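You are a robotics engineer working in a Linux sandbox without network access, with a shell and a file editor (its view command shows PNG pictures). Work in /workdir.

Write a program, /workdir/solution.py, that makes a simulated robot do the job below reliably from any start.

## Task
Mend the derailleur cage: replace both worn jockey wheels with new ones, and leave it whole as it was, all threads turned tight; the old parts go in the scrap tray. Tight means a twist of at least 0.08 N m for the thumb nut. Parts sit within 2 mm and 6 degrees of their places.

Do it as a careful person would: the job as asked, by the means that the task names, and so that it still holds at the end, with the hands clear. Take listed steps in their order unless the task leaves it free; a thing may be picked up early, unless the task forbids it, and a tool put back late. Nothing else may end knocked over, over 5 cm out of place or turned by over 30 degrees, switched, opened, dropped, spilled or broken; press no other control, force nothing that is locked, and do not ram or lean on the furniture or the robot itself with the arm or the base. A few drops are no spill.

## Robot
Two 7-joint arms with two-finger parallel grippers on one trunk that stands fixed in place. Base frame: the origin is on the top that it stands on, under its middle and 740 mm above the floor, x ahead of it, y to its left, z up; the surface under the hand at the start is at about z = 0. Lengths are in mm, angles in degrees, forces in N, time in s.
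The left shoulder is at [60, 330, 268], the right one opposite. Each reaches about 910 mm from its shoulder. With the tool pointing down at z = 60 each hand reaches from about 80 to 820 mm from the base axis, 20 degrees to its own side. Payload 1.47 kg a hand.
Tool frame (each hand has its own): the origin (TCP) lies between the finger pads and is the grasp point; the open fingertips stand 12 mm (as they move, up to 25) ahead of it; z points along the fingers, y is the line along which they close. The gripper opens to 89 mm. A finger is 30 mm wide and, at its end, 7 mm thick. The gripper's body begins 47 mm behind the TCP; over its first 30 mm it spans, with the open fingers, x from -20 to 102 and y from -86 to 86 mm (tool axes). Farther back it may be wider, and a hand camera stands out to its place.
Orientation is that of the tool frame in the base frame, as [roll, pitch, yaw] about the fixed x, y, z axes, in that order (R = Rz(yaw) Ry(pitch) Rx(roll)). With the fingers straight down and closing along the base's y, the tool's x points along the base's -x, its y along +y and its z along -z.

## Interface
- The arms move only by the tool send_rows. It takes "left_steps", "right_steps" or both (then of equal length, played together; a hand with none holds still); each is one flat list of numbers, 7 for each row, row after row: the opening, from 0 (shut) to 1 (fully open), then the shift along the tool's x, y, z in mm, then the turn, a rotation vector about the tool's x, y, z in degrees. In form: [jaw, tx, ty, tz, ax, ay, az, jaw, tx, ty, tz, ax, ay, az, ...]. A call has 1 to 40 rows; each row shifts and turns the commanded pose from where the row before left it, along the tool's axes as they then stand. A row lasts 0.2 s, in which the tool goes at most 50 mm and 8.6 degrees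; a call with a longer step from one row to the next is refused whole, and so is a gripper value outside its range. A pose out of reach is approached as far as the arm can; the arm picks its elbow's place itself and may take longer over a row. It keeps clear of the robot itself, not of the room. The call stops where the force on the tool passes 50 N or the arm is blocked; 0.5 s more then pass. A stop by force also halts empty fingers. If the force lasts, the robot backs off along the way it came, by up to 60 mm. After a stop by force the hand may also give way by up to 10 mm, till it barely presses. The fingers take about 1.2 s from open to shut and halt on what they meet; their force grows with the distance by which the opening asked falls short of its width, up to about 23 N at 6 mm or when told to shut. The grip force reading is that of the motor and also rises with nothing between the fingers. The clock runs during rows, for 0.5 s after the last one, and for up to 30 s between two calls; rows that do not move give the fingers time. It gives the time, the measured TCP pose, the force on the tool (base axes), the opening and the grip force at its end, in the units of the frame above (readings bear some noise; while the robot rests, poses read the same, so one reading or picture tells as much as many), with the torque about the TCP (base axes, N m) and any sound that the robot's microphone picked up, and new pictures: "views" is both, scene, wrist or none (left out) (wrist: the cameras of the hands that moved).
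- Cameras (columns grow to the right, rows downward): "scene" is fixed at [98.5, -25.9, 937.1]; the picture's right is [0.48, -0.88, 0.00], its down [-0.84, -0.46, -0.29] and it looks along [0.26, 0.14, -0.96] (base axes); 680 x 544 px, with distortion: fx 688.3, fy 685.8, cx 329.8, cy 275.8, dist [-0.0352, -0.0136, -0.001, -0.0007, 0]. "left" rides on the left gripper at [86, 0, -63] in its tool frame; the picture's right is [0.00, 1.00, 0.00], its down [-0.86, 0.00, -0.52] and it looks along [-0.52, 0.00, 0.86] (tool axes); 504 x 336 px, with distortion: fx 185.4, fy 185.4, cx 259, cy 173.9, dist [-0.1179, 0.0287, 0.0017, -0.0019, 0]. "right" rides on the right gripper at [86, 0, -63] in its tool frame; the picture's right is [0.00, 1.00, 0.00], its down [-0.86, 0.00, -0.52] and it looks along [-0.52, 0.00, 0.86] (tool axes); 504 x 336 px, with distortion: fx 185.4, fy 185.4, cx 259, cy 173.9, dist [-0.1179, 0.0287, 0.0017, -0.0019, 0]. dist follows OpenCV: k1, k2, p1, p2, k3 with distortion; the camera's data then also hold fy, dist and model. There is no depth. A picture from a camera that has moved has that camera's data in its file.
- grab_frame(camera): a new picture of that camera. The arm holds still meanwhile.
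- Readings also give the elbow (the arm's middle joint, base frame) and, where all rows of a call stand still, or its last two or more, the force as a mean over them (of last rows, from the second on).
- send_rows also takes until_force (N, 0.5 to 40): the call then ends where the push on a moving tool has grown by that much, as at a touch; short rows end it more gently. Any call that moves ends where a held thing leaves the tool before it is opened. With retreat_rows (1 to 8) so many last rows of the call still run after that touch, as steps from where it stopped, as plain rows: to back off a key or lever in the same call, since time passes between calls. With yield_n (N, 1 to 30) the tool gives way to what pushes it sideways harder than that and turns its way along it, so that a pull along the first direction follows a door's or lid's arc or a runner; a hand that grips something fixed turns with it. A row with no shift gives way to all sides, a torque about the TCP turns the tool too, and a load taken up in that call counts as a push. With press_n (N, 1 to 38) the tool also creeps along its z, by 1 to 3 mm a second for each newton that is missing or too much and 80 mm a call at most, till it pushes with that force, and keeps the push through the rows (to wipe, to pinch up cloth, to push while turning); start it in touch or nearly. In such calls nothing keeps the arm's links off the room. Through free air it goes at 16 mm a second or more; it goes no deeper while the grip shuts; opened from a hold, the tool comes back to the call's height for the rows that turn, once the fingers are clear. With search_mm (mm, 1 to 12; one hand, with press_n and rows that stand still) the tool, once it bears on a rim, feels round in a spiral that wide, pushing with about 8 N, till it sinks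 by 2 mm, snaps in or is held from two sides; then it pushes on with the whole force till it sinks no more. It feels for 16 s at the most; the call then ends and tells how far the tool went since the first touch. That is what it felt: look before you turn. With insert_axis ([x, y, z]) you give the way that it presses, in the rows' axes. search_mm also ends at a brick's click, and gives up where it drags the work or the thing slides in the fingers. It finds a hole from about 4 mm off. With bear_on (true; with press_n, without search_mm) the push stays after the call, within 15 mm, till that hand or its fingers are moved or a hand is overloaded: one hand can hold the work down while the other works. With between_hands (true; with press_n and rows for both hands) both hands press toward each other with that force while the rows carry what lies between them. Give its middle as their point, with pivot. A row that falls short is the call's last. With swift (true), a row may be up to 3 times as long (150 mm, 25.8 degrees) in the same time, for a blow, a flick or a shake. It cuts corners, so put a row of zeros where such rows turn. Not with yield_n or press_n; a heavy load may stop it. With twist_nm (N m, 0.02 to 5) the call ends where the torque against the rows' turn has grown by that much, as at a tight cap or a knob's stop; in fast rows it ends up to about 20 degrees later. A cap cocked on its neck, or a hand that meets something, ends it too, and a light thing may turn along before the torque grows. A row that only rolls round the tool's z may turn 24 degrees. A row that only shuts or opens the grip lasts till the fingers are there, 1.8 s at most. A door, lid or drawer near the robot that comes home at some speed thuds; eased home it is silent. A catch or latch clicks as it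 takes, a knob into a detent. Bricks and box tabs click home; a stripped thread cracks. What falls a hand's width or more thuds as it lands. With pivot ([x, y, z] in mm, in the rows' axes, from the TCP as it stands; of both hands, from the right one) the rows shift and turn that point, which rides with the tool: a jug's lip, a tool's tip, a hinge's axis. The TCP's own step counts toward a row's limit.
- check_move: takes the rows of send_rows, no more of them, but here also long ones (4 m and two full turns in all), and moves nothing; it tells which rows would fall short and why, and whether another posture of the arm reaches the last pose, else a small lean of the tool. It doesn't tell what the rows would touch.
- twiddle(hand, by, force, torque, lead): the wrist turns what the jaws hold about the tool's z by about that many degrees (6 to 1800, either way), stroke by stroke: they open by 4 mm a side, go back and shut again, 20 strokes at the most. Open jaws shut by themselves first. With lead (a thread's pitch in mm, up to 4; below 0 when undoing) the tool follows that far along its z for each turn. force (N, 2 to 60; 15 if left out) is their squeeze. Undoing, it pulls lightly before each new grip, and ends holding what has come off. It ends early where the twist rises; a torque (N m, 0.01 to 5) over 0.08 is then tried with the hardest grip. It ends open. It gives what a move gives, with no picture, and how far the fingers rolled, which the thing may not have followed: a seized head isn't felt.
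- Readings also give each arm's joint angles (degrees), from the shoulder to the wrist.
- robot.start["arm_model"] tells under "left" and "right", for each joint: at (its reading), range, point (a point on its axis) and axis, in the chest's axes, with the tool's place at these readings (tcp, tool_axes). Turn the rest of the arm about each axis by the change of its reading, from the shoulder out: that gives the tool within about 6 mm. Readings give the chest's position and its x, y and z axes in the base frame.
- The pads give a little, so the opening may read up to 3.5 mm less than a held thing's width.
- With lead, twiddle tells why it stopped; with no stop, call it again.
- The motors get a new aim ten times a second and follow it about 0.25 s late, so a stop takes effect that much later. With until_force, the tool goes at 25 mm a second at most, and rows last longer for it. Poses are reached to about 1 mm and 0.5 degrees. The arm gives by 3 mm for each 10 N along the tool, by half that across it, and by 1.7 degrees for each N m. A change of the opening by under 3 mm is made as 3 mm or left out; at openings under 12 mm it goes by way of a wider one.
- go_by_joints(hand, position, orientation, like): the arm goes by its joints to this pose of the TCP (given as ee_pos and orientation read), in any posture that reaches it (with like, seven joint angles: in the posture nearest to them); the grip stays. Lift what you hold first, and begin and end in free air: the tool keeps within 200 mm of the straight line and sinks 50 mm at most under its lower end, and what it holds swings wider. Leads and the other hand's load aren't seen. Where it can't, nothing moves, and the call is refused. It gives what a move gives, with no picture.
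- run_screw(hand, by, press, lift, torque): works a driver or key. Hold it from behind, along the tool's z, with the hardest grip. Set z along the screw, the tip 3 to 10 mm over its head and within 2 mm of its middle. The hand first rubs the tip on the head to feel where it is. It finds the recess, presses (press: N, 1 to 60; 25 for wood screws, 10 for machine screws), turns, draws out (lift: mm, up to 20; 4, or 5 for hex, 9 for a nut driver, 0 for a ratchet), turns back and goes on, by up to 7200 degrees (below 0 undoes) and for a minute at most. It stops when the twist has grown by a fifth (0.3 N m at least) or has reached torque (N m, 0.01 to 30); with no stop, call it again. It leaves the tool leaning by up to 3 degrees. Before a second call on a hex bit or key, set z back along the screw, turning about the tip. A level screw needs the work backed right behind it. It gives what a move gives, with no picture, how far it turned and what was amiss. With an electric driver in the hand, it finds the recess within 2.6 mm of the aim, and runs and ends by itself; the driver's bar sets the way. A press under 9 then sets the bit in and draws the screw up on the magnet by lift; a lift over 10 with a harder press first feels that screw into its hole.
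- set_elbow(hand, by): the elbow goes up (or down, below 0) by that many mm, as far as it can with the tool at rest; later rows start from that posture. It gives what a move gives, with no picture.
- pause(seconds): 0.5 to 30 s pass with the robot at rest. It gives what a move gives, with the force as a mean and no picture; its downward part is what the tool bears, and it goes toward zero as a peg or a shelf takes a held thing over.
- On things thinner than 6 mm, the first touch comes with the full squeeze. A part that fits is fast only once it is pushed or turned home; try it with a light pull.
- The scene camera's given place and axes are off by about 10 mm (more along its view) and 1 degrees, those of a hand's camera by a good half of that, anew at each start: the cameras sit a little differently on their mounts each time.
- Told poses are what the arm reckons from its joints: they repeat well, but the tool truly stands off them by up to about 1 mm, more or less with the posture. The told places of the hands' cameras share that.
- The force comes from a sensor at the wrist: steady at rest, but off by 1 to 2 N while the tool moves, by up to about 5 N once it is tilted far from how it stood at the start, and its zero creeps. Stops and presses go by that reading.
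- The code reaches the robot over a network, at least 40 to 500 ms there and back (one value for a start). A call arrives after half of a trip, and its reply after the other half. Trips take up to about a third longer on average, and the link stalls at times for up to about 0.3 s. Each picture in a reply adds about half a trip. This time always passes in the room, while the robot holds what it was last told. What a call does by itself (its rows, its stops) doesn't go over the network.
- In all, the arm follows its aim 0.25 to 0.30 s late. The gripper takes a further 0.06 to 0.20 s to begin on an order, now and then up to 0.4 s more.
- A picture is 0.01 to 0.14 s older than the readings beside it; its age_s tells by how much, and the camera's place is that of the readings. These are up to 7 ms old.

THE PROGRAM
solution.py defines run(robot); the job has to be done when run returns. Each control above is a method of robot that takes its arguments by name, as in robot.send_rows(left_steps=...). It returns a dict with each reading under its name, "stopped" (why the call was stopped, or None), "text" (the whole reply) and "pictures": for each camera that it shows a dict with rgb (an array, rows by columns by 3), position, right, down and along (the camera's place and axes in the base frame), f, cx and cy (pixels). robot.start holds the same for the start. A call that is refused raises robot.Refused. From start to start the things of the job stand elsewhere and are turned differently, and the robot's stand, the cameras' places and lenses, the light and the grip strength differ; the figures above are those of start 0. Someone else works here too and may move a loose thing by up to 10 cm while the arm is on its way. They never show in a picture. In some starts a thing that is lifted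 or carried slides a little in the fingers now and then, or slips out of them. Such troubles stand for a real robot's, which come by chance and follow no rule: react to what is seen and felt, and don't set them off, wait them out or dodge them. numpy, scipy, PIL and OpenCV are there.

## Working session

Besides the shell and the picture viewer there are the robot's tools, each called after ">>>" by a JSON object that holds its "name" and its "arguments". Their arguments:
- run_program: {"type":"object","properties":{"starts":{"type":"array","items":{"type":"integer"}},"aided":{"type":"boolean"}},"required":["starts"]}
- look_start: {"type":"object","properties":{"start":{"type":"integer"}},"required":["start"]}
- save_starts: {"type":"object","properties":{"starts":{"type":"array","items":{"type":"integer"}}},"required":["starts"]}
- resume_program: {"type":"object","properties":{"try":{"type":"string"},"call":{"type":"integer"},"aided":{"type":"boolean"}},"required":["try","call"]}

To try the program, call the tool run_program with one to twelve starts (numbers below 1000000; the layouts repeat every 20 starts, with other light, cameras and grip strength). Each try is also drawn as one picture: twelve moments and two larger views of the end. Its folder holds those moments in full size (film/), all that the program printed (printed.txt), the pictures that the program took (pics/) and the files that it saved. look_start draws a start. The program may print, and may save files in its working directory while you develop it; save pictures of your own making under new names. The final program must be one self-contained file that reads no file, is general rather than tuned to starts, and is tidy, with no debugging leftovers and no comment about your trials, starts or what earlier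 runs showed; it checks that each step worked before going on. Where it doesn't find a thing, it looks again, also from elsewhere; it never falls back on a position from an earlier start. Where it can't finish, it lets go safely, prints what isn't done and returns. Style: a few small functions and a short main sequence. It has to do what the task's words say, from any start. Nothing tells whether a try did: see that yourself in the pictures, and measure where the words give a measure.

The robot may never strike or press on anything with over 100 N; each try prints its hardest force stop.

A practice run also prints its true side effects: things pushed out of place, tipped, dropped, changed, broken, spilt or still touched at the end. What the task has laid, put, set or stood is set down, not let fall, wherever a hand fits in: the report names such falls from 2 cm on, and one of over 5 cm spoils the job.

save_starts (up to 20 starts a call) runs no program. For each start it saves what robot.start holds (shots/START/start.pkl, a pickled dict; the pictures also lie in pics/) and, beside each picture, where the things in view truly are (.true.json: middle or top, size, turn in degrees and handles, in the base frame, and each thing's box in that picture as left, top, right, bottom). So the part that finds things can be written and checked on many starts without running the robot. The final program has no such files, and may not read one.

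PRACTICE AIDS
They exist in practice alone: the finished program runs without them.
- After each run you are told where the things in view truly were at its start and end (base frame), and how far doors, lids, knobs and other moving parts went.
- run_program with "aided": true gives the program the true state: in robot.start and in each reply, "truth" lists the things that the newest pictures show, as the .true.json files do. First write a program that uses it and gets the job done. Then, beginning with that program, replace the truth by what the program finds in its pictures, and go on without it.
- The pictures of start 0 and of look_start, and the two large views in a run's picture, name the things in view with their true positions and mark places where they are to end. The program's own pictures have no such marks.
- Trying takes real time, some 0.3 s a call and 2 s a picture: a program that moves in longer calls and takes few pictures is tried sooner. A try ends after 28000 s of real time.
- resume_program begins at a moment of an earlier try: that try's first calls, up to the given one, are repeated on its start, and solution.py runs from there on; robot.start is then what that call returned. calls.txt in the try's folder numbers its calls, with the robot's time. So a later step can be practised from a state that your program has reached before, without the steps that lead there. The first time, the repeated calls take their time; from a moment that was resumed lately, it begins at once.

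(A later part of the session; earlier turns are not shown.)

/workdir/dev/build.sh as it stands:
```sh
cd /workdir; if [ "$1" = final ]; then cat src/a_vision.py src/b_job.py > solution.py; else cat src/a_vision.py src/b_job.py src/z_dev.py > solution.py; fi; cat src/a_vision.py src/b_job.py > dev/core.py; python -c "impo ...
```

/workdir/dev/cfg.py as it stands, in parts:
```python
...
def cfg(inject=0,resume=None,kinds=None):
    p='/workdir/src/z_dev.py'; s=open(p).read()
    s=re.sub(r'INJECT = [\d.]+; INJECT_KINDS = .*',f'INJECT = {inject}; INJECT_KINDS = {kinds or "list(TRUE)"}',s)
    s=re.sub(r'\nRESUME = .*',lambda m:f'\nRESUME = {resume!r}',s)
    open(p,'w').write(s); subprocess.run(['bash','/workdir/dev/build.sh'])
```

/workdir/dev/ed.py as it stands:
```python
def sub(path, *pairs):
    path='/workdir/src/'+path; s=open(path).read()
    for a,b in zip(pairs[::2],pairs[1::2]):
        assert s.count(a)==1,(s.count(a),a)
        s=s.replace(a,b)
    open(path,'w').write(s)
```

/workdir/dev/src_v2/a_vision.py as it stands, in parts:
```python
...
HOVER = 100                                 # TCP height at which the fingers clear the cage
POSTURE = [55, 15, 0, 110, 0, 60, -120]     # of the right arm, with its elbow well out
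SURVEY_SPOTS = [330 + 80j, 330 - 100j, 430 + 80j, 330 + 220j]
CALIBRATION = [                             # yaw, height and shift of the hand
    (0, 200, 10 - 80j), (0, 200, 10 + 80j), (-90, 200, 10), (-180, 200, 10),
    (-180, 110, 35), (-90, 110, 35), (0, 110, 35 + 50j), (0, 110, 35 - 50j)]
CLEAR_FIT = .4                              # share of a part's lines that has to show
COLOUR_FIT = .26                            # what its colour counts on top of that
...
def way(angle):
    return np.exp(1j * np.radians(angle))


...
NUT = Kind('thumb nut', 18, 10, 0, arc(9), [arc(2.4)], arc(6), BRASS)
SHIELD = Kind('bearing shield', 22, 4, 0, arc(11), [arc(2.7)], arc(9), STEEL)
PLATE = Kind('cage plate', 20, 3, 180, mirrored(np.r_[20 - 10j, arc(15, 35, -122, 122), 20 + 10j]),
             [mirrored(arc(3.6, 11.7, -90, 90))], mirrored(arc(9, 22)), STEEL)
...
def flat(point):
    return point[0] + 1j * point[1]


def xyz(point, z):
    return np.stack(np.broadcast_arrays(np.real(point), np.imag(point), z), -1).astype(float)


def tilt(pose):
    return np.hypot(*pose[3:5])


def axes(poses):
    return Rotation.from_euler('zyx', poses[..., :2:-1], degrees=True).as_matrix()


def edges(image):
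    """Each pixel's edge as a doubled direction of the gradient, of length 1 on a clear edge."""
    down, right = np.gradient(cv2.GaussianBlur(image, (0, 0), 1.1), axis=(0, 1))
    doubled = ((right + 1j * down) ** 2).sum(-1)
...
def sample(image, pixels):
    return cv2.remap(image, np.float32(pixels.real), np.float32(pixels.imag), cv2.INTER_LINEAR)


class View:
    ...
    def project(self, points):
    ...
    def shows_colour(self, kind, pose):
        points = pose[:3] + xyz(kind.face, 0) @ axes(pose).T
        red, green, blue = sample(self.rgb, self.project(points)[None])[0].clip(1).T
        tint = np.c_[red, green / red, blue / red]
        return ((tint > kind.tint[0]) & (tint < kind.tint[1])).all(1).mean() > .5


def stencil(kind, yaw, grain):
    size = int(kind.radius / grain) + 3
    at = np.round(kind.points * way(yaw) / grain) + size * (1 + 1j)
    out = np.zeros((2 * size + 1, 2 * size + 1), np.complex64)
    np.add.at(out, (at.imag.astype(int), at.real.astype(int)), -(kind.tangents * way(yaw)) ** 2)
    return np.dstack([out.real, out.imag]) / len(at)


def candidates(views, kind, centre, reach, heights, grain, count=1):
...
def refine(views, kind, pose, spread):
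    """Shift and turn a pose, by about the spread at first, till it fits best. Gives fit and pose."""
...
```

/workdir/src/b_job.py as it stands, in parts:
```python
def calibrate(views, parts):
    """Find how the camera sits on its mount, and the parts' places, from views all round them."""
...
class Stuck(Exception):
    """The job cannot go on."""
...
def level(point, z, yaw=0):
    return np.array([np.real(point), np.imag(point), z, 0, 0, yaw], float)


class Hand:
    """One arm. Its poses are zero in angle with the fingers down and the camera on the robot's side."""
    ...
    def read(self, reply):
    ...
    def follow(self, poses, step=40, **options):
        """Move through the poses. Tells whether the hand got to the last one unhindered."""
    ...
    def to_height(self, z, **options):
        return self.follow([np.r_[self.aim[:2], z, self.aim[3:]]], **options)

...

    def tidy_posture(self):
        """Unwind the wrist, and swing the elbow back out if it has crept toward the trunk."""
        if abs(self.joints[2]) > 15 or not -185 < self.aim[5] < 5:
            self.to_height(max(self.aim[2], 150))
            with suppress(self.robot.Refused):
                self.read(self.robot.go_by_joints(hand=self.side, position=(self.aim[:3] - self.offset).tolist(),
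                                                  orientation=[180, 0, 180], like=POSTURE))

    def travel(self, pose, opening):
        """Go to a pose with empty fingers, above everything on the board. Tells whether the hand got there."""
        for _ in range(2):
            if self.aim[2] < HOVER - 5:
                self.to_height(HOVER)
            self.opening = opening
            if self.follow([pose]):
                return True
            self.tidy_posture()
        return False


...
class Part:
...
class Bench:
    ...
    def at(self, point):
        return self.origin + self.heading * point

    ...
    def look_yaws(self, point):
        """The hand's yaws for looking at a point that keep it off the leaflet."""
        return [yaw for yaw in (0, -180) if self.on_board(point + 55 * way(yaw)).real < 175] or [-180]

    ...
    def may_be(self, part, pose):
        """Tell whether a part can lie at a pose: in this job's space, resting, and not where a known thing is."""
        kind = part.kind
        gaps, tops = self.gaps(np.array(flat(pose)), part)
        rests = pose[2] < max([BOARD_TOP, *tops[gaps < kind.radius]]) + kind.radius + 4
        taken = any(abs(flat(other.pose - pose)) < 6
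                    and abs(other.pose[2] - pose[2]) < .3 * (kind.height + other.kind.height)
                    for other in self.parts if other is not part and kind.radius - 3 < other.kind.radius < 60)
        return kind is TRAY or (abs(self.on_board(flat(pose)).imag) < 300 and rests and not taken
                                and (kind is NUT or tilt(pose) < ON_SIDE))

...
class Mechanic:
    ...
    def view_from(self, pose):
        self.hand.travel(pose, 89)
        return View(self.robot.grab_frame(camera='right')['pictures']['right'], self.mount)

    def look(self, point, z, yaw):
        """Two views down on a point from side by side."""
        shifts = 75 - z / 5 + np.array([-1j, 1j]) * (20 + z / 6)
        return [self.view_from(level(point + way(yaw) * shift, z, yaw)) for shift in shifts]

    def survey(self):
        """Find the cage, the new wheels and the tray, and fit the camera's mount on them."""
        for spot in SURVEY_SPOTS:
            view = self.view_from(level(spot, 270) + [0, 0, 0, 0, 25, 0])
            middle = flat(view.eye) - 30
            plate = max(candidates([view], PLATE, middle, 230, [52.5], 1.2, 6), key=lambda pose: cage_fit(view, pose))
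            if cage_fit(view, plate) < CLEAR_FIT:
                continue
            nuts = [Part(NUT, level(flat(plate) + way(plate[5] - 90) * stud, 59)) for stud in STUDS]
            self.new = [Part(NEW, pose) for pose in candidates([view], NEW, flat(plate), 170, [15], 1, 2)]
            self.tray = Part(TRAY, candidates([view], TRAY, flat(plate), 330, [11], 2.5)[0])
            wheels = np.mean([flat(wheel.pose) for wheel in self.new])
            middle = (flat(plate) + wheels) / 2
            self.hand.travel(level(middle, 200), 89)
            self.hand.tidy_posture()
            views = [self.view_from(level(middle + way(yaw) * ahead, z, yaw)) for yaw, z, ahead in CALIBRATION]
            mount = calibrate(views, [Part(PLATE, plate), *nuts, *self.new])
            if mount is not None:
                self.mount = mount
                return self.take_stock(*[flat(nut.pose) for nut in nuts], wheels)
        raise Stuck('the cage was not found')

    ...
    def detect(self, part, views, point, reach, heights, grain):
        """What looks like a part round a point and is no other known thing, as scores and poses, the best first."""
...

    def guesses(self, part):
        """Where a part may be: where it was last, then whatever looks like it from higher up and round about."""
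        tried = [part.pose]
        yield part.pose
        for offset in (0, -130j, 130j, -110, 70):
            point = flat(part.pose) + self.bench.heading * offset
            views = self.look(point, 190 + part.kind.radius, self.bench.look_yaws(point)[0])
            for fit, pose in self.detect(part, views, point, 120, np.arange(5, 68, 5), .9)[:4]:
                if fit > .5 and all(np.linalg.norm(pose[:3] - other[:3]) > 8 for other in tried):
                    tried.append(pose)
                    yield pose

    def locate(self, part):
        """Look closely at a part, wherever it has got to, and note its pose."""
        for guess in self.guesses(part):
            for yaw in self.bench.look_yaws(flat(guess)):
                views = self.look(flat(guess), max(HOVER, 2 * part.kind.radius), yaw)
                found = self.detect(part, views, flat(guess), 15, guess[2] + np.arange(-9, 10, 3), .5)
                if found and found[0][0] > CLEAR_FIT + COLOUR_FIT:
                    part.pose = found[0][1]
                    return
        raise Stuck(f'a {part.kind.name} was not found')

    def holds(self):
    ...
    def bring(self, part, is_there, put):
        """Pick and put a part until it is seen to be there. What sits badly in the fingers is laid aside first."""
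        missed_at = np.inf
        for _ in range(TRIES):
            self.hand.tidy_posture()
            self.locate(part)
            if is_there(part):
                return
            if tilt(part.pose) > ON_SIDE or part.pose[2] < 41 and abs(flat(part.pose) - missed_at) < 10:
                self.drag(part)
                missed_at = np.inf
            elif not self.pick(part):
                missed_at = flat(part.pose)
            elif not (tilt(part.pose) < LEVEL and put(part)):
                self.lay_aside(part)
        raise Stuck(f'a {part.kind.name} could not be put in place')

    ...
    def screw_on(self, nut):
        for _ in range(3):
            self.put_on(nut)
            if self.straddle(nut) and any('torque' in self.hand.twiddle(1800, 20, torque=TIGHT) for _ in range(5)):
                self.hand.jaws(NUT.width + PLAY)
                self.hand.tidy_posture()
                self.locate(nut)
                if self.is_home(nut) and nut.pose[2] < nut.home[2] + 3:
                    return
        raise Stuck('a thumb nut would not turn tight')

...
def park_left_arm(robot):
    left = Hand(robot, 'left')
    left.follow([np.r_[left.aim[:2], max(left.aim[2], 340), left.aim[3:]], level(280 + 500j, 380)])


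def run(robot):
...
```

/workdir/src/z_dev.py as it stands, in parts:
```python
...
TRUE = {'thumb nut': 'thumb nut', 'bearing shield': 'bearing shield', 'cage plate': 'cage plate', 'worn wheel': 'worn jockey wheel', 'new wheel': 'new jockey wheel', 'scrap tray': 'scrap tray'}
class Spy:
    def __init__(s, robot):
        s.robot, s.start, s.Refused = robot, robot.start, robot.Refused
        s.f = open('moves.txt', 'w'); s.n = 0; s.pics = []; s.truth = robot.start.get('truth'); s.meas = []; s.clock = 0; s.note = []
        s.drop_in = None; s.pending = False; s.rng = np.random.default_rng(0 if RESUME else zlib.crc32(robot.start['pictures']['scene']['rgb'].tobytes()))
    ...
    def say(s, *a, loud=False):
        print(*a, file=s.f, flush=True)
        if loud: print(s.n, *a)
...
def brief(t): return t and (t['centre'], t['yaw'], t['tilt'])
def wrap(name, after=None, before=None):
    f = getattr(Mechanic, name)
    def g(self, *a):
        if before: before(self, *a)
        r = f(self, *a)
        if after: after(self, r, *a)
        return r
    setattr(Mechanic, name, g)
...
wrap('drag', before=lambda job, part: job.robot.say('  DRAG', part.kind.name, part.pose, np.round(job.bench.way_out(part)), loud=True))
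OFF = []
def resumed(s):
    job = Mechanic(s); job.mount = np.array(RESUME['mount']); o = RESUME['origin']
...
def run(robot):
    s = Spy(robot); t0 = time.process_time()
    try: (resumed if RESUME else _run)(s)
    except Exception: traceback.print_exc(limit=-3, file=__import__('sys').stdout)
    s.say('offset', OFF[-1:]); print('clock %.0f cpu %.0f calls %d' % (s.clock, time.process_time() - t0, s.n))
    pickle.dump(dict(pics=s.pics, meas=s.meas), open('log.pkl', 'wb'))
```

```bash
cd /workdir/dev; cp -r ../src src_v3; python - <<'E'
import ed
ed.sub('a_vision.py',
"""POSTURE = [55, 15, 0, 110, 0, 60, -120]     # of the right arm, with its elbow well out
""","""READY = dict(hand='right', position=[380, 80, 170], orientation=[180, 0, 180], like=[55, 15, 0, 110, 0, 60, -120])
PARKED = dict(hand='left', position=[60, 780, 400], orientation=[180, 0, -90], like=[-150, -7, 55, 93, 6, 91, 175])
""",
"""def tilt(pose):
    return np.hypot(*pose[3:5])


def axes(poses):
    return Rotation.from_euler('zyx', poses[..., :2:-1], degrees=True).as_matrix()
""","""def axes(poses):
    return Rotation.from_euler('zyx', poses[..., :2:-1], degrees=True).as_matrix()


def tilt(pose):
    return np.degrees(np.arccos(min(abs(axes(pose)[2, 2]), 1)))
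""",
"""        return ((tint > kind.tint[0]) & (tint < kind.tint[1])).all(1).mean() > .5
""","""        return ((tint > kind.tint[0]) & (tint < kind.tint[1])).all(1).mean() > .5

    def glints(self, earlier, known):
        \"\"\"Where the picture is brighter than an earlier one from the same place, other than on known parts.\"\"\"
        gain = (self.rgb / (cv2.dilate(earlier.rgb, np.ones((5, 5))) + 20))[..., :2].min(-1) > 1.2
        gain = np.float32(gain)
        for part in known:
            outline = self.project(part.pose[:3] + xyz(part.kind.points * 1.3, 0) @ axes(part.pose).T)
            cv2.fillConvexPoly(gain, cv2.convexHull(np.int32([outline.real, outline.imag]).T), 0)
        return gain
""")
ed.sub('b_job.py',
"""    def tidy_posture(self):
        \"\"\"Unwind the wrist, and swing the elbow back out if it has crept toward the trunk.\"\"\"
        if abs(self.joints[2]) > 15 or not -185 < self.aim[5] < 5:
            self.to_height(max(self.aim[2], 150))
            with suppress(self.robot.Refused):
                self.read(self.robot.go_by_joints(hand=self.side, position=(self.aim[:3] - self.offset).tolist(),
                                                  orientation=[180, 0, 180], like=POSTURE))
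""","""    def take_posture(self, posture):
        self.to_height(max(self.aim[2], posture['position'][2] - 20))
        with suppress(self.robot.Refused):
            self.read(self.robot.go_by_joints(**posture))

    def tidy_posture(self):
        \"\"\"Unwind the wrist, and swing the elbow back out if it has crept toward the trunk.\"\"\"
        if abs(self.joints[2]) > 15 or not -185 < self.aim[5] < 5:
            self.take_posture(READY)
""",
"""        for _ in range(2):
            if self.aim[2] < HOVER - 5:
                self.to_height(HOVER)
            self.opening = opening
            if self.follow([pose]):
                return True
            self.tidy_posture()
        return False
""","""        if self.aim[2] < HOVER - 5:
            self.to_height(HOVER)
        self.opening = opening
        if self.follow([pose]):
            return True
        self.take_posture(READY)
        return self.follow([pose])
""",
"rests = pose[2] < max(", "rests = -3 < pose[2] < max(",
"""            self.hand.travel(level(middle, 200), 89)
            self.hand.tidy_posture()
            views = [self.view_from(level(middle + way(yaw) * ahead, z, yaw)) for yaw, z, ahead in CALIBRATION]
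            mount = calibrate(views, [Part(PLATE, plate), *nuts, *self.new])
""","""            self.round = [level(middle + way(yaw) * ahead, z, yaw) for yaw, z, ahead in CALIBRATION]
            self.first_views = self.look_round()
            mount = calibrate(self.first_views, [Part(PLATE, plate), *nuts, *self.new])
""",
"""    def survey(self):""","""    def look_round(self):
        self.hand.take_posture(READY)
        return [self.view_from(pose) for pose in self.round]

    def survey(self):""",
"""    def guesses(self, part):
        \"\"\"Where a part may be: where it was last, then whatever looks like it from higher up and round about.\"\"\"
        tried = [part.pose]
        yield part.pose
""","""    def spot(self, part):
        \"\"\"Find a small part, however it lies, by its glint where there was none at first. Tells whether it did.\"\"\"
        views, steps = self.look_round(), np.arange(-220, 221)
        grid = self.bench.at(steps + 1j * steps[:, None])
        known = [other for other in self.bench.parts if other not in (part, self.tray)]
        glint = cv2.blur(np.mean([sample(view.glints(first, known), view.project(xyz(grid, 16)))
                                  for view, first in zip(views, self.first_views)], 0), (15, 15))
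        point = grid.flat[glint.argmax()]
        starts = [level(point, 12)] + [level(point, 17) + [0, 0, 0, 90, turn, 0] for turn in range(-75, 90, 30)]
        fit, pose = max((refine(views, part.kind, start, [3, 3, 4, 15, 15, 0]) for start in starts), key=lambda item: item[0])
        self.spotted = glint.max(), point, fit, pose
        if glint.max() < .06:
            return False
        part.pose = pose
        return tilt(pose) > 40 or self.inspect(part, pose)

    def guesses(self, part):
        \"\"\"Whatever looks like a part from higher up, round about where it was last.\"\"\"
        tried = [part.pose]
""",
"""    def locate(self, part):
        \"\"\"Look closely at a part, wherever it has got to, and note its pose.\"\"\"
        for guess in self.guesses(part):
            for yaw in self.bench.look_yaws(flat(guess)):
                views = self.look(flat(guess), max(HOVER, 2 * part.kind.radius), yaw)
                found = self.detect(part, views, flat(guess), 15, guess[2] + np.arange(-9, 10, 3), .5)
                if found and found[0][0] > CLEAR_FIT + COLOUR_FIT:
                    part.pose = found[0][1]
                    return
        raise Stuck(f'a {part.kind.name} was not found')
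""","""    def inspect(self, part, guess):
        \"\"\"Look closely for a part near a pose. Tells whether it is there, and notes how.\"\"\"
        for yaw in self.bench.look_yaws(flat(guess)):
            views = self.look(flat(guess), max(HOVER, 2 * part.kind.radius), yaw)
            found = self.detect(part, views, flat(guess), 15, guess[2] + np.arange(-9, 10, 3), .5)
            if found and found[0][0] > CLEAR_FIT + COLOUR_FIT:
                part.pose = found[0][1]
                return True
        return False

    def locate(self, part):
        \"\"\"Note a part's pose, wherever it has got to.\"\"\"
        self.hand.tidy_posture()
        if not (self.inspect(part, part.pose) or part.kind in (NUT, SHIELD) and self.spot(part)
                or any(self.inspect(part, guess) for guess in self.guesses(part))):
            raise Stuck(f'a {part.kind.name} was not found')
""",
"""            self.hand.tidy_posture()
            self.locate(part)
            if is_there""","""            self.locate(part)
            if is_there""",
"""                self.hand.tidy_posture()
                self.locate(nut)""","""                self.locate(nut)""",
"""    left = Hand(robot, 'left')
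    left.follow([np.r_[left.aim[:2], max(left.aim[2], 340), left.aim[3:]], level(280 + 500j, 380)])
""","""    left = Hand(robot, 'left')
    left.follow([np.r_[left.aim[:2], max(left.aim[2], 340), left.aim[3:]], level(280 + 500j, 380)])
    left.take_posture(PARKED)
""")
ed.sub('z_dev.py',
"OFF = []\n","""def _spotted(job, r, part):
    s = job.robot; g, point, fit, pose = job.spotted; i = s.spot_i
    T = [t for p in s.pics[i:i + 8] for t in p['truth'] or [] if t['name'] == TRUE[part.kind.name] and not any(o is not part and np.linalg.norm(o.pose[:3] - t['centre']) < 5 for o in job.bench.parts)]
    s.spots.append(dict(i=i, kind=part.kind.name, true=T[0] if T else None, mount=job.mount, origin=job.bench.origin, heading=job.bench.heading, known=[(o.kind.name, o.pose.copy()) for o in job.bench.parts if o not in (part, job.tray)]))
    s.say('  SPOT', part.kind.name, r, '%.2f' % g, np.round(point), '%.2f' % fit, pose[:3], 'tilt %.0f' % tilt(pose), 'true', brief(T[0]) if T else None, loud=True)
wrap('spot', _spotted, before=lambda job, part: setattr(job.robot, 'spot_i', len(job.robot.pics)))
OFF = []
""",
"s.meas = [];","s.meas = []; s.spots = [];",
"dict(pics=s.pics, meas=s.meas)","dict(pics=s.pics, meas=s.meas, spots=s.spots)")
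from cfg import cfg
cfg(.35,None,"['thumb nut','bearing shield']")
E
```

```text
(no output)
```

>>> {"name": "run_program", "arguments": {"starts": [2,3,6,7,8,9], "aided": true}}

```text
start 2: the program ran to its end; ended at 1648 s after 487 calls; force stops 0; side effects: none; picture: runs/030_start2/film.png
truly, at the start (base frame, mm): new jockey wheel middle [238.0, 205.0, 15.0], turned -90.0 degrees; new jockey wheel middle [238.0, 120.0, 15.0], turned -90.0 degrees; cage plate middle [330.0, 160.0, 52.0], turned -90.0 degrees; thumb nut middle [330.0, 195.0, 59.0], turned -90.0 degrees; thumb nut middle [330.0, 125.0, 59.0], turned -90.0 degrees; worn jockey wheel middle [330.0, 195.0, 44.0], turned -90.0 degrees; worn jockey wheel middle [330.0, 125.0, 44.0], turned -90.0 degrees; scrap tray top [295.0, -68.0, 3.0], turned -90.0 degrees; leaflet middle [625.0, 140.0, 133.0], turned -92.0 degrees; sixteen-tooth cog middle [168.0, 560.0, 21.0], turned -90.0 degrees; scrap tray middle [295.0, -68.0, 11.0], turned -90.0 degrees; leaflet middle [399.0, 750.0, 133.0], turned -90.0 degrees; seventeen-tooth cog middle [235.0, 662.0, 21.0], turned -90.0 degrees; lamp lens middle [405.0, -225.0, 15.0], turned -90.0 degrees; side lens middle [310.0, -185.0, 15.0], turned -90.0 degrees
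truly, at the end (base frame, mm): new jockey wheel middle [330.0, 195.0, 44.0], turned -90.0 degrees; new jockey wheel middle [330.0, 125.0, 44.0], turned -93.0 degrees; cage plate middle [330.0, 160.0, 52.0], turned -90.0 degrees; thumb nut middle [330.0, 195.0, 59.0], turned -142.0 degrees; thumb nut middle [330.0, 125.0, 59.0], turned -124.0 degrees; worn jockey wheel middle [325.0, -67.0, 7.0], turned 0.0 degrees; worn jockey wheel middle [266.0, -67.0, 7.0], turned -1.0 degrees; scrap tray top [295.0, -68.0, 3.0], turned -90.0 degrees; scrap tray middle [295.0, -68.0, 11.0], turned -90.0 degrees; side lens middle [310.0, -185.0, 15.0], turned -90.0 degrees; lamp lens middle [405.0, -225.0, 15.0], turned -90.0 degrees; side lens middle [310.0, -235.0, 15.0], turned -90.0 degrees; circuit board middle [222.0, -232.0, 18.0], turned -90.0 degrees; leaflet middle [625.0, 140.0, 133.0], turned -92.0 degrees; mirror cup middle [222.0, -325.0, 9.0], turned -90.0 degrees; lamp shell middle [330.0, -360.0, 12.0], turned -90.0 degrees
95   SPOT thumb nut True 0.52 (285+240j) 0.79 [284.  241.2   8.7] tilt 6 true ([283.0, 240.0, 9.0], -85.0, 0)
106   pick cage plate False hang 22.7 w 28.9
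324   measure bearing shield guess [358.9 165.6   6.3] -> 0.78 [367.7 148.9   9.3 -11.3  24.5   8.3] true ([366.0, 148.0, 9.0], -85.0, 162)
326   pick bearing shield False hang 25.0 w 31.2
331   measure bearing shield guess [367.7 148.9   9.3] -> 0.85 [366.8 149.    9.6  -1.5  15.2   0.4] true ([366.0, 148.0, 9.0], -85.0, 162)
331   DRAG bearing shield [366.8 149.    9.6  -1.5  15.2   0.4] (35+0j)
344   measure bearing shield guess [394.8 149.    9.6] -> 1.11 [370.9 148.7   9.7   0.    0.    2.3] true ([369.0, 148.0, 9.0], -84.0, 165)
351   pick bearing shield False hang 26.0 w 30.8
356   measure bearing shield guess [370.9 148.7   9.7] -> 1.03 [375.  150.1   7.   -0.   -0.   -3.1] true ([374.0, 150.0, 6.0], -97.0, 180)
356   DRAG bearing shield [375.  150.1   7.   -0.   -0.   -3.1] (35+0j)
366   measure bearing shield guess [403.  150.1   7. ] -> 1.04 [408.8 149.6   6.2   0.   -0.   -0.2] true ([407.0, 149.0, 6.0], -97.0, 180)
382   measure bearing shield guess [331.6 195.3  49. ] -> 0.80 [331.4 195.6  48.   -0.    0.   -3. ] true ([330.0, 195.0, 49.0], -98.0, 180)
The cage is mended.
clock 1648 cpu 90 calls 487

start 3: the program ran to its end; ended at 1133 s after 436 calls; force stops 0; side effects: none; picture: runs/030_start3/film.png
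truly, at the start (base frame, mm): new jockey wheel middle [188.0, 105.0, 15.0], turned -90.0 degrees; new jockey wheel middle [188.0, 20.0, 15.0], turned -90.0 degrees; cage plate middle [280.0, 60.0, 52.0], turned -90.0 degrees; thumb nut middle [280.0, 95.0, 59.0], turned -90.0 degrees; thumb nut middle [280.0, 25.0, 59.0], turned -90.0 degrees; worn jockey wheel middle [280.0, 95.0, 44.0], turned -90.0 degrees; worn jockey wheel middle [280.0, 25.0, 44.0], turned -90.0 degrees; scrap tray top [245.0, -168.0, 3.0], turned -90.0 degrees; leaflet middle [574.0, -3.0, 133.0], turned -93.0 degrees; scrap tray middle [245.0, -168.0, 11.0], turned -90.0 degrees; side lens middle [260.0, -285.0, 15.0], turned -90.0 degrees; lamp lens middle [355.0, -325.0, 15.0], turned -90.0 degrees; side lens middle [260.0, -335.0, 15.0], turned -90.0 degrees; circuit board middle [172.0, -332.0, 18.0], turned -90.0 degrees; leaflet middle [539.0, -460.0, 133.0], turned -90.0 degrees
truly, at the end (base frame, mm): bearing shield middle [280.0, 87.0, 56.0], turned -88.0 degrees; new jockey wheel middle [280.0, 95.0, 44.0], turned -90.0 degrees; bearing shield middle [280.0, 25.0, 49.0], turned -85.0 degrees; new jockey wheel middle [280.0, 25.0, 44.0], turned -90.0 degrees; cage plate middle [390.0, -30.0, 14.0], turned -90.0 degrees; thumb nut middle [195.0, 140.0, 9.0], turned 165.0 degrees; thumb nut middle [319.0, -51.0, 9.0], turned -79.0 degrees; worn jockey wheel middle [273.0, -167.0, 7.0], turned 0.0 degrees; worn jockey wheel middle [215.0, -168.0, 7.0], turned 0.0 degrees; scrap tray top [245.0, -168.0, 3.0], turned -90.0 degrees; leaflet middle [574.0, -3.0, 133.0], turned -93.0 degrees; scrap tray middle [245.0, -168.0, 11.0], turned -90.0 degrees; lamp lens middle [355.0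, -325.0, 15.0], turned -90.0 degrees; side lens middle [260.0, -285.0, 15.0], turned -90.0 degrees; fourteen-tooth cog middle [12.0, 753.0, 21.0], turned -90.0 degrees; nineteen-tooth cog middle [185.0, 740.0, 21.0], turned -90.0 degrees
73   SPOT thumb nut True 0.77 (318-49j) 0.80 [319.9 -51.    8. ] tilt 2 true ([319.0, -51.0, 9.0], -79.0, 0)
121   measure thumb nut guess [196.4 140.6   8.7] -> 1.00 [196.3 140.4   8.5   0.    0.    3.6] true ([195.0, 140.0, 9.0], 165.0, 180)
121   SPOT thumb nut True 0.46 (197+141j) 0.70 [196.4 140.6   8.7] tilt 4 true ([195.0, 140.0, 9.0], 165.0, 180)
187   SPOT bearing shield True 0.72 (258-18j) 0.72 [259.9 -17.6  11.6] tilt 13 true ([259.0, -17.0, 11.0], -108.0, 0)
371   SPOT bearing shield False 0.07 (320-51j) 0.51 [320.6 -51.6   7.8] tilt 7 true ([280.0, 87.0, 56.0], -88.0, 50)
Stopped: a bearing shield was not found. Not done: close the cage, tighten the nuts, check the scrap tray.
clock 1133 cpu 99 calls 436

start 6: the program ran to its end; ended at 1268 s after 464 calls; force stops 0; side effects: none; picture: runs/030_start6/film.png
truly, at the start (base frame, mm): new jockey wheel middle [238.0, 155.0, 15.0], turned -90.0 degrees; new jockey wheel middle [238.0, 70.0, 15.0], turned -90.0 degrees; cage plate middle [330.0, 110.0, 52.0], turned -90.0 degrees; thumb nut middle [330.0, 145.0, 59.0], turned -90.0 degrees; thumb nut middle [330.0, 75.0, 59.0], turned -90.0 degrees; worn jockey wheel middle [330.0, 145.0, 44.0], turned -90.0 degrees; worn jockey wheel middle [330.0, 75.0, 44.0], turned -90.0 degrees; scrap tray top [295.0, -118.0, 3.0], turned -90.0 degrees; leaflet middle [622.0, 71.0, 133.0], turned -91.0 degrees; scrap tray middle [295.0, -118.0, 11.0], turned -90.0 degrees; lamp lens middle [405.0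, -275.0, 15.0], turned -90.0 degrees; side lens middle [310.0, -235.0, 15.0], turned -90.0 degrees; sixteen-tooth cog middle [168.0, 510.0, 21.0], turned -90.0 degrees; leaflet middle [399.0, 700.0, 133.0], turned -90.0 degrees; seventeen-tooth cog middle [235.0, 612.0, 21.0], turned -90.0 degrees; side lens middle [310.0, -285.0, 15.0], turned -90.0 degrees
truly, at the end (base frame, mm): new jockey wheel middle [330.0, 145.0, 44.0], turned -90.0 degrees; new jockey wheel middle [330.0, 75.0, 44.0], turned -89.0 degrees; cage plate middle [330.0, 110.0, 52.0], turned -90.0 degrees; thumb nut middle [272.0, 201.0, 9.0], turned -148.0 degrees; thumb nut middle [505.0, -192.0, 9.0], turned -78.0 degrees; worn jockey wheel middle [324.0, -117.0, 7.0], turned 0.0 degrees; worn jockey wheel middle [265.0, -118.0, 7.0], turned 1.0 degrees; scrap tray top [295.0, -118.0, 3.0], turned -90.0 degrees; leaflet middle [622.0, 71.0, 133.0], turned -91.0 degrees; scrap tray middle [295.0, -118.0, 11.0], turned -90.0 degrees; nineteen-tooth cog middle [235.0, 790.0, 21.0], turned -90.0 degrees; side lens middle [310.0, -235.0, 15.0], turned -90.0 degrees; lockring middle [242.0, 700.0, 14.0], turned -90.0 degrees; lamp lens middle [405.0, -275.0, 15.0], turned -90.0 degrees; seventeen-tooth cog middle [235.0, 612.0, 21.0], turned -90.0 degrees; cassette spacer middle [-26.0, 562.0, 15.0], turned -90.0 degrees
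73   SPOT thumb nut True 0.56 (361+14j) 0.72 [362.2  13.    8.1] tilt 4 true ([362.0, 14.0, 9.0], -101.0, 0)
350   SPOT thumb nut True 0.30 (369+42j) 0.41 [367.7  42.9  12.7] tilt 86 true ([369.0, 44.0, 13.0], 120.0, 90)
350   DRAG thumb nut [367.7  42.9  12.7  80.7 -62.7   0. ] (18+9j)
359   measure thumb nut guess [381.9  50.1  12.7] -> 1.04 [375.   45.3   8.5   0.    0.    2.4] true ([375.0, 46.0, 9.0], 28.0, 180)
374   DRAG thumb nut [373.5  36.2  13.   90.9  -8.4  -1.2] (-3-20j)
419   SPOT thumb nut False 0.03 (237+91j) 0.16 [237.5  87.5  12.1] tilt 65 true ([505.0, -192.0, 9.0], -78.0, 90)
Stopped: a thumb nut was not found. Not done: tighten the nuts, check the scrap tray.
clock 1268 cpu 108 calls 464

start 7: the program ran to its end; ended at 1217 s after 396 calls; force stops 0; side effects: none; picture: runs/030_start7/film.png
truly, at the start (base frame, mm): new jockey wheel middle [238.0, 205.0, 15.0], turned -90.0 degrees; new jockey wheel middle [238.0, 120.0, 15.0], turned -90.0 degrees; cage plate middle [330.0, 160.0, 52.0], turned -90.0 degrees; thumb nut middle [330.0, 195.0, 59.0], turned -90.0 degrees; thumb nut middle [330.0, 125.0, 59.0], turned -90.0 degrees; worn jockey wheel middle [330.0, 195.0, 44.0], turned -90.0 degrees; worn jockey wheel middle [330.0, 125.0, 44.0], turned -90.0 degrees; scrap tray top [295.0, -68.0, 3.0], turned -90.0 degrees; leaflet middle [623.0, 151.0, 133.0], turned -90.0 degrees; scrap tray middle [295.0, -68.0, 11.0], turned -90.0 degrees; sixteen-tooth cog middle [168.0, 560.0, 21.0], turned -90.0 degrees; side lens middle [310.0, -185.0, 15.0], turned -90.0 degrees; lamp lens middle [405.0, -225.0, 15.0], turned -90.0 degrees; seventeen-tooth cog middle [235.0, 662.0, 21.0], turned -90.0 degrees; leaflet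 middle [398.0, 750.0, 133.0], turned -90.0 degrees; side lens middle [310.0, -235.0, 15.0], turned -90.0 degrees
truly, at the end (base frame, mm): 
168   measure bearing shield guess [375.  146.    6.2] -> 1.13 [375.  146.1   5.9  -0.    0.   -1.9] true ([375.0, 147.0, 6.0], -128.0, 180)
168   SPOT bearing shield True 0.63 (372+148j) 0.72 [375.  146.    6.2] tilt 2 true ([375.0, 147.0, 6.0], -128.0, 180)
171   pick bearing shield False hang 25.1 w 30.8
177   measure bearing shield guess [375.  146.1   5.9] -> 1.13 [375.2 146.3   5.4   0.   -0.    1.1] true ([375.0, 147.0, 6.0], -128.0, 180)
177   DRAG bearing shield [375.2 146.3   5.4   0.   -0.    1.1] (35+0j)
301   pick bearing shield False hang 25.0 w 31.2
308   pick bearing shield False hang 25.0 w 30.5
313   DRAG bearing shield [328.1  97.6  10.3   0.    0.   -3.7] (-0-50j)
325   pick bearing shield False hang 25.0 w 30.5
330   DRAG bearing shield [328.6  72.8   7.3  -0.    0.   -3. ] (-0-35j)
365   SPOT bearing shield True 0.70 (325+73j) 0.69 [328.1  71.3  10.3] tilt 28 true ([328.0, 73.0, 9.0], 86.0, 161)
368   pick bearing shield False hang 25.0 w 30.5
373   DRAG bearing shield [328.6  71.8   7.4   0.    0.   -2.9] (-18-30j)
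385   pick bearing shield False hang 25.0 w 30.8
391   DRAG bearing shield [329.6  68.6   6.9   0.    0.   -4. ] (-10-17j)
Stopped: a bearing shield could not be put in place. Not done: close the cage, tighten the nuts, check the scrap tray.
clock 1216 cpu 77 calls 396

start 8: the program ran to its end; ended at 1581 s after 668 calls; force stops 0; side effects: none; picture: runs/030_start8/film.png
truly, at the start (base frame, mm): new jockey wheel middle [238.0, 155.0, 15.0], turned -90.0 degrees; new jockey wheel middle [238.0, 69.0, 15.0], turned -95.0 degrees; cage plate middle [330.0, 110.0, 52.0], turned -90.0 degrees; thumb nut middle [330.0, 145.0, 59.0], turned -90.0 degrees; thumb nut middle [330.0, 75.0, 59.0], turned -90.0 degrees; worn jockey wheel middle [330.0, 145.0, 44.0], turned -90.0 degrees; worn jockey wheel middle [330.0, 75.0, 44.0], turned -90.0 degrees; scrap tray top [295.0, -118.0, 3.0], turned -90.0 degrees; scrap tray middle [295.0, -118.0, 11.0], turned -90.0 degrees; leaflet middle [615.0, 44.0, 133.0], turned -90.0 degrees; leaflet middle [399.0, 700.0, 133.0], turned -90.0 degrees; side lens middle [310.0, -235.0, 15.0], turned -90.0 degrees; lamp lens middle [405.0, -275.0, 15.0], turned -90.0 degrees; side lens middle [310.0, -285.0, 15.0], turned -90.0 degrees; circuit board middle [222.0, -282.0, 18.0], turned -90.0 degrees
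truly, at the end (base frame, mm): new jockey wheel middle [330.0, 145.0, 44.0], turned -90.0 degrees; new jockey wheel middle [330.0, 75.0, 44.0], turned -94.0 degrees; cage plate middle [330.0, 110.0, 52.0], turned -90.0 degrees; thumb nut middle [338.0, 128.0, 59.0], turned 44.0 degrees; thumb nut middle [330.0, 75.0, 59.0], turned 0.0 degrees; worn jockey wheel middle [325.0, -117.0, 7.0], turned 0.0 degrees; worn jockey wheel middle [264.0, -117.0, 7.0], turned 1.0 degrees; scrap tray top [295.0, -117.0, 3.0], turned -90.0 degrees; leaflet middle [615.0, 44.0, 133.0], turned -90.0 degrees; scrap tray middle [295.0, -117.0, 11.0], turned -90.0 degrees; side lens middle [310.0, -235.0, 15.0], turned -90.0 degrees; lamp lens middle [405.0, -275.0, 15.0], turned -90.0 degrees; side lens middle [310.0, -285.0, 15.0], turned -90.0 degrees
71   SPOT thumb nut True 0.29 (341+30j) 0.60 [339.4  31.7  13.8] tilt 3 true ([338.0, 32.0, 14.0], 0.0, 0)
175   SPOT bearing shield True 0.84 (276+193j) 0.71 [276.1 196.7   7.1] tilt 13 true ([275.0, 197.0, 6.0], -97.0, 0)
424   SPOT thumb nut True 0.09 (376+112j) 0.24 [385.  122.1  26.4] tilt 84 true ([338.0, 128.0, 59.0], 44.0, 0)
424   DRAG thumb nut [385.  122.1  26.4  96.8 -24.3   0. ] (-8-18j)
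454   SPOT thumb nut True 0.10 (376+112j) 0.24 [387.1 121.3  25.2] tilt 89 true ([338.0, 128.0, 59.0], 44.0, 0)
454   DRAG thumb nut [387.1 121.3  25.2  91.1 -20.8   0. ] (-7-19j)
484   SPOT thumb nut True 0.09 (376+112j) 0.25 [385.4 122.1  24.2] tilt 83 true ([338.0, 128.0, 59.0], 44.0, 0)
484   DRAG thumb nut [385.4 122.1  24.2  97.3 -26.4   0. ] (-9-18j)
514   SPOT thumb nut True 0.09 (376+112j) 0.24 [385.5 121.6  25.7] tilt 84 true ([338.0, 128.0, 59.0], 44.0, 0)
514   DRAG thumb nut [385.5 121.6  25.7  97.1 -25.    0. ] (-8-18j)
544   SPOT thumb nut True 0.10 (376+112j) 0.24 [386.6 122.2  22.4] tilt 86 true ([338.0, 128.0, 59.0], 44.0, 0)
544   DRAG thumb nut [386.6 122.2  22.4  94.9 -25.4   0. ] (-9-18j)
574   SPOT thumb nut True 0.10 (376+112j) 0.26 [388.5 120.6  28.3] tilt 89 true ([338.0, 128.0, 59.0], 44.0, 0)
574   DRAG thumb nut [388.5 120.6  28.3  88.5 -18.5   0. ] (-6-19j)
604   SPOT thumb nut True 0.09 (376+112j) 0.24 [386.  121.3  25.8] tilt 84 true ([338.0, 128.0, 59.0], 44.0, 0)
604   DRAG thumb nut [386.  121.3  25.8  97.  -26.8   0. ] (-9-18j)
634   SPOT thumb nut True 0.10 (375+112j) 0.24 [387.3 120.9  25.1] tilt 85 true ([338.0, 128.0, 59.0], 44.0, 0)
634   DRAG thumb nut [387.3 120.9  25.1  95.6 -18.8   0. ] (-6-19j)
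664   SPOT thumb nut True 0.09 (376+112j) 0.26 [388.5 121.3  24.8] tilt 87 true ([338.0, 128.0, 59.0], 44.0, 0)
664   DRAG thumb nut [388.5 121.3  24.8  93.5 -23.6   0. ] (-8-18j)
Stopped: a thumb nut could not be put in place. Not done: tighten the nuts, check the scrap tray.
clock 1581 cpu 120 calls 668

start 9: the program ran to its end; ended at 643 s after 162 calls; force stops 0; side effects: none; picture: runs/030_start9/film.png
truly, at the start (base frame, mm): new jockey wheel middle [238.0, 155.0, 15.0], turned -90.0 degrees; new jockey wheel middle [238.0, 70.0, 15.0], turned -90.0 degrees; cage plate middle [330.0, 110.0, 52.0], turned -90.0 degrees; thumb nut middle [330.0, 145.0, 59.0], turned -90.0 degrees; thumb nut middle [330.0, 75.0, 59.0], turned -90.0 degrees; worn jockey wheel middle [330.0, 145.0, 44.0], turned -90.0 degrees; worn jockey wheel middle [330.0, 75.0, 44.0], turned -90.0 degrees; scrap tray top [295.0, -118.0, 3.0], turned -90.0 degrees; scrap tray middle [295.0, -118.0, 11.0], turned -90.0 degrees; leaflet middle [634.0, 175.0, 133.0], turned -90.0 degrees; side lens middle [310.0, -235.0, 15.0], turned -90.0 degrees; leaflet middle [398.0, 700.0, 133.0], turned -90.0 degrees; lamp lens middle [405.0, -275.0, 15.0], turned -90.0 degrees; side lens middle [310.0, -285.0, 15.0], turned -90.0 degrees; seventeen-tooth cog middle [235.0, 612.0, 21.0], turned -90.0 degrees; circuit board middle [222.0, -282.0, 18.0], turned -90.0 degrees
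truly, at the end (base frame, mm): new jockey wheel middle [239.0, 155.0, 15.0], turned -78.0 degrees; new jockey wheel middle [238.0, 70.0, 15.0], turned -90.0 degrees; cage plate middle [330.0, 110.0, 52.0], turned -90.0 degrees; thumb nut middle [280.0, 454.0, 9.0], turned -92.0 degrees; thumb nut middle [368.0, 0.0, 9.0], turned -97.0 degrees; worn jockey wheel middle [330.0, 145.0, 44.0], turned -90.0 degrees; worn jockey wheel middle [330.0, 75.0, 44.0], turned -90.0 degrees; scrap tray top [295.0, -118.0, 3.0], turned -90.0 degrees; leaflet middle [634.0, 175.0, 133.0], turned -90.0 degrees; scrap tray middle [295.0, -118.0, 11.0], turned -90.0 degrees; side lens middle [310.0, -235.0, 15.0], turned -90.0 degrees; lamp lens middle [405.0, -275.0, 15.0], turned -90.0 degrees; side lens middle [310.0, -285.0, 15.0], turned -90.0 degrees; lockring middle [242.0, 700.0, 14.0], turned -90.0 degrees; seventeen-tooth cog middle [235.0, 612.0, 21.0], turned -90.0 degrees
73   SPOT thumb nut True 0.56 (367+2j) 0.80 [368.   -0.    8.7] tilt 3 true ([368.0, 0.0, 9.0], -97.0, 0)
125   SPOT thumb nut False 0.09 (369-0j) 0.80 [367.9   0.2   8.9] tilt 2 true ([280.0, 454.0, 9.0], -92.0, 90)
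Stopped: a thumb nut was not found. Not done: open the cage, scrap the worn wheels, fit the new wheels, close the cage, tighten the nuts, check the scrap tray.
clock 643 cpu 64 calls 162
```

```bash
cd /workdir; for s in 2 3 6 7 8 9; do echo -n "$s: "; grep -c LOST runs/030_start$s/moves.txt; done; echo; awk '$1>=288 && $1<=345 || !($1+0)' runs/030_start7/moves.txt | grep -A42 -E "^ +288 " | cut -c1-215 | grep -v "w 8[89]"; echo; grep -E "LOST|measure|DRAG|pick|seat" runs/030_start6/moves.txt | sed -n '/SPOT\|true (\[375.0, 46/,$p' | head -8 | cut -c1-200; echo; grep -E "LOST|measure|WIDE" runs/030_start8/moves.txt | tail -22 | head -4 | cut -c1-200
```

```text
2: 4
3: 4
6: 4
7: 3
8: 4
9: 2

    288 send {'until_force': 3} [325.9  47.8  29.2] yaw -89.8 F [ 0.4 -0.2  0.3] w 31.2 J3 0.6 t 975.8 ["stopped in row 7 (right hand): the force on the tool changed by as much as was asked; the commanded pose now l
    289 send  [325.9  47.8  29.2] yaw -89.8 F [ 0.4 -0.2  0.3] w 31.2 J3 0.6 t 977.1 
    290 send  [325.9  47.7  30.2] yaw -89.8 F [ 0.3 -0.3  0.3] w 22.0 J3 0.6 t 979.2 
    291 send {'until_force': 20} [325.9  47.4  55.1] yaw -89.8 F [ 0.5 -0.2 -0.1] w 22.0 J3 0.8 t 981.5 
  pick bearing shield True hang 25.0 w 22.0
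    292 send  [325.9  47.9  57.7] yaw -89.8 F [ 0.5 -0.2 -0.1] w 22.0 J3 0.9 t 982.7 
    295 send  [329.7 125.2  97.3] yaw -89.9 F [ 0.5 -0.2  0.3] w 0.0 J3 2.8 t 988.4 
  LOST injected at [ -0. -35.  97.] w 0.0
  seat bearing shield False
  measure bearing shield guess [329.9 124.2   5.8] -> 0.70 [343.  108.4   0.8   0.    0.    4.8] true None
    300 send  [342.4 108.9 105.1] yaw -67.8 F [ 0.3 -0.4 -0.3] w 31.2 J3 5.8 t 997.8 
    301 send {'until_force': 5} [342.5 109.1  71.6] yaw -67.6 F [ 0.1 -0.4  1.3] w 31.2 J3 3.2 t 1000.5 ["stopped in row 9 (right hand): the force on the tool changed by as much as was asked; the commanded pose now 
  pick bearing shield False hang 25.0 w 31.2
    302 send  [342.2 108.6  99.2] yaw -67.7 F [ 0.1 -0.1  0.3] w 31.2 J3 3.5 t 1001.7 
  measure bearing shield guess [343.  108.4   0.8] -> 0.81 [327.9  97.4   9.9   0.    0.   12.6] true None
    307 send  [327.2  98.7 105.3] yaw -104.9 F [ 0.2 -0.1  0.4] w 30.5 J3 -1.0 t 1011.5 
    308 send {'until_force': 5} [327.5  97.9  70.2] yaw -104.7 F [ 0.3 -0.1  0.3] w 30.5 J3 -3.5 t 1014.3 ["stopped in row 9 (right hand): the force on the tool changed by as much as was asked; the commanded pose no
  pick bearing shield False hang 25.0 w 30.5
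    309 send  [327.7  98.1 100.3] yaw -104.7 F [0.3 0.1 0.3] w 30.5 J3 -3.4 t 1015.5 
  measure bearing shield guess [327.9  97.4   9.9] -> 0.90 [328.1  97.6  10.3   0.    0.   -3.7] true None
  DRAG bearing shield [328.1  97.6  10.3   0.    0.   -3.7] (-0-50j)
    314 send  [327.7  85.   99.4] yaw -90.0 F [ 0.4 -0.1  0. ] w 0.0 J3 -1.5 t 1026.2 
    315 send {'until_force': 5} [327.4  85.   53.2] yaw -90.0 F [ 0.4 -0.2  0.2] w 0.0 J3 -3.9 t 1029.1 
    316 send {'until_force': 3} [328.2  85.5  37.5] yaw -90.0 F [ 0.1 -0.4  0.4] w 0.0 J3 -3.6 t 1032.7 ["stopped in row 13 (right hand): the force on the tool changed by as much as was asked; the commanded pose now
    317 send  [328.   38.9  28.6] yaw -89.9 F [-0.5  2.7  4.6] w 0.0 J3 -3.8 t 1038.9 
    318 send  [327.5  35.4  96.7] yaw -89.9 F [ 0.2 -0.4  0. ] w 0.0 J3 -3.8 t 1040.2 
  measure bearing shield guess [328.1  57.6  10.3] -> 0.97 [328.5  72.7   8.   -0.    0.   -4.6] true None
    323 send  [328.3  72.8 105.3] yaw -37.7 F [ 0.2 -0.1  0.1] w 30.5 J3 0.1 t 1049.2 
    324 send {'until_force': 5} [327.8  73.2  38.6] yaw -37.5 F [0.  0.2 0. ] w 30.5 J3 0.8 t 1053.0 
    325 send {'until_force': 3} [328.   73.6  34.4] yaw -37.5 F [ 0.3 -0.3  0.8] w 30.5 J3 0.9 t 1055.0 ["stopped in row 5 (right hand): the force on the tool changed by as much as was asked; the commanded pose now 
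  pick bearing shield False hang 25.0 w 30.5
    326 send  [328.2  73.6  99.7] yaw -37.5 F [ 0.2 -0.1 -0.1] w 30.5 J3 1.8 t 1056.6 
  measure bearing shield guess [328.5  72.7   8. ] -> 0.98 [328.6  72.8   7.3  -0.    0.   -3. ] true None

  measure thumb nut guess [381.9  50.1  12.7] -> 1.04 [375.   45.3   8.5   0.    0.    2.4] true ([375.0, 46.0, 9.0], 28.0, 180)
  pick thumb nut True hang 27.0 w 18.1
  LOST injected at [ 45. -64.  90.] w 0.0
  seat thumb nut False
  measure thumb nut guess [375.   45.4   8.5] -> 0.74 [373.5  36.2  13.   90.9  -8.4  -1.2] true ([374.0, 37.0, 13.0], -9.0, 90)
  DRAG thumb nut [373.5  36.2  13.   90.9  -8.4  -1.2] (-3-20j)
  measure thumb nut guess [371.2  20.3  13. ] -> 1.07 [371.   25.4   9.    0.   -0.   -0.7] true ([371.0, 26.0, 9.0], -38.0, 0)
  pick thumb nut True hang 27.4 w 18.1

  measure thumb nut guess [331.5  75.2  63. ] -> 0.80 [331.4  75.3  62.7  -0.    0.   -2.7] true ([330.0, 75.0, 63.0], 0.0, 0)
  measure thumb nut guess [331.4  75.3  62.7] -> 0.83 [331.7  75.3  58.6   0.   -0.    1.5] true ([330.0, 75.0, 59.0], 0.0, 0)
  measure thumb nut guess [376.8  -8.6   8.8] -> 1.08 [376.8  -8.5   8.5  -0.   -0.   -4.2] true ([375.0, -9.0, 9.0], 49.0, 0)
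  LOST injected at [-0. 35. 97.] w 0.0
```

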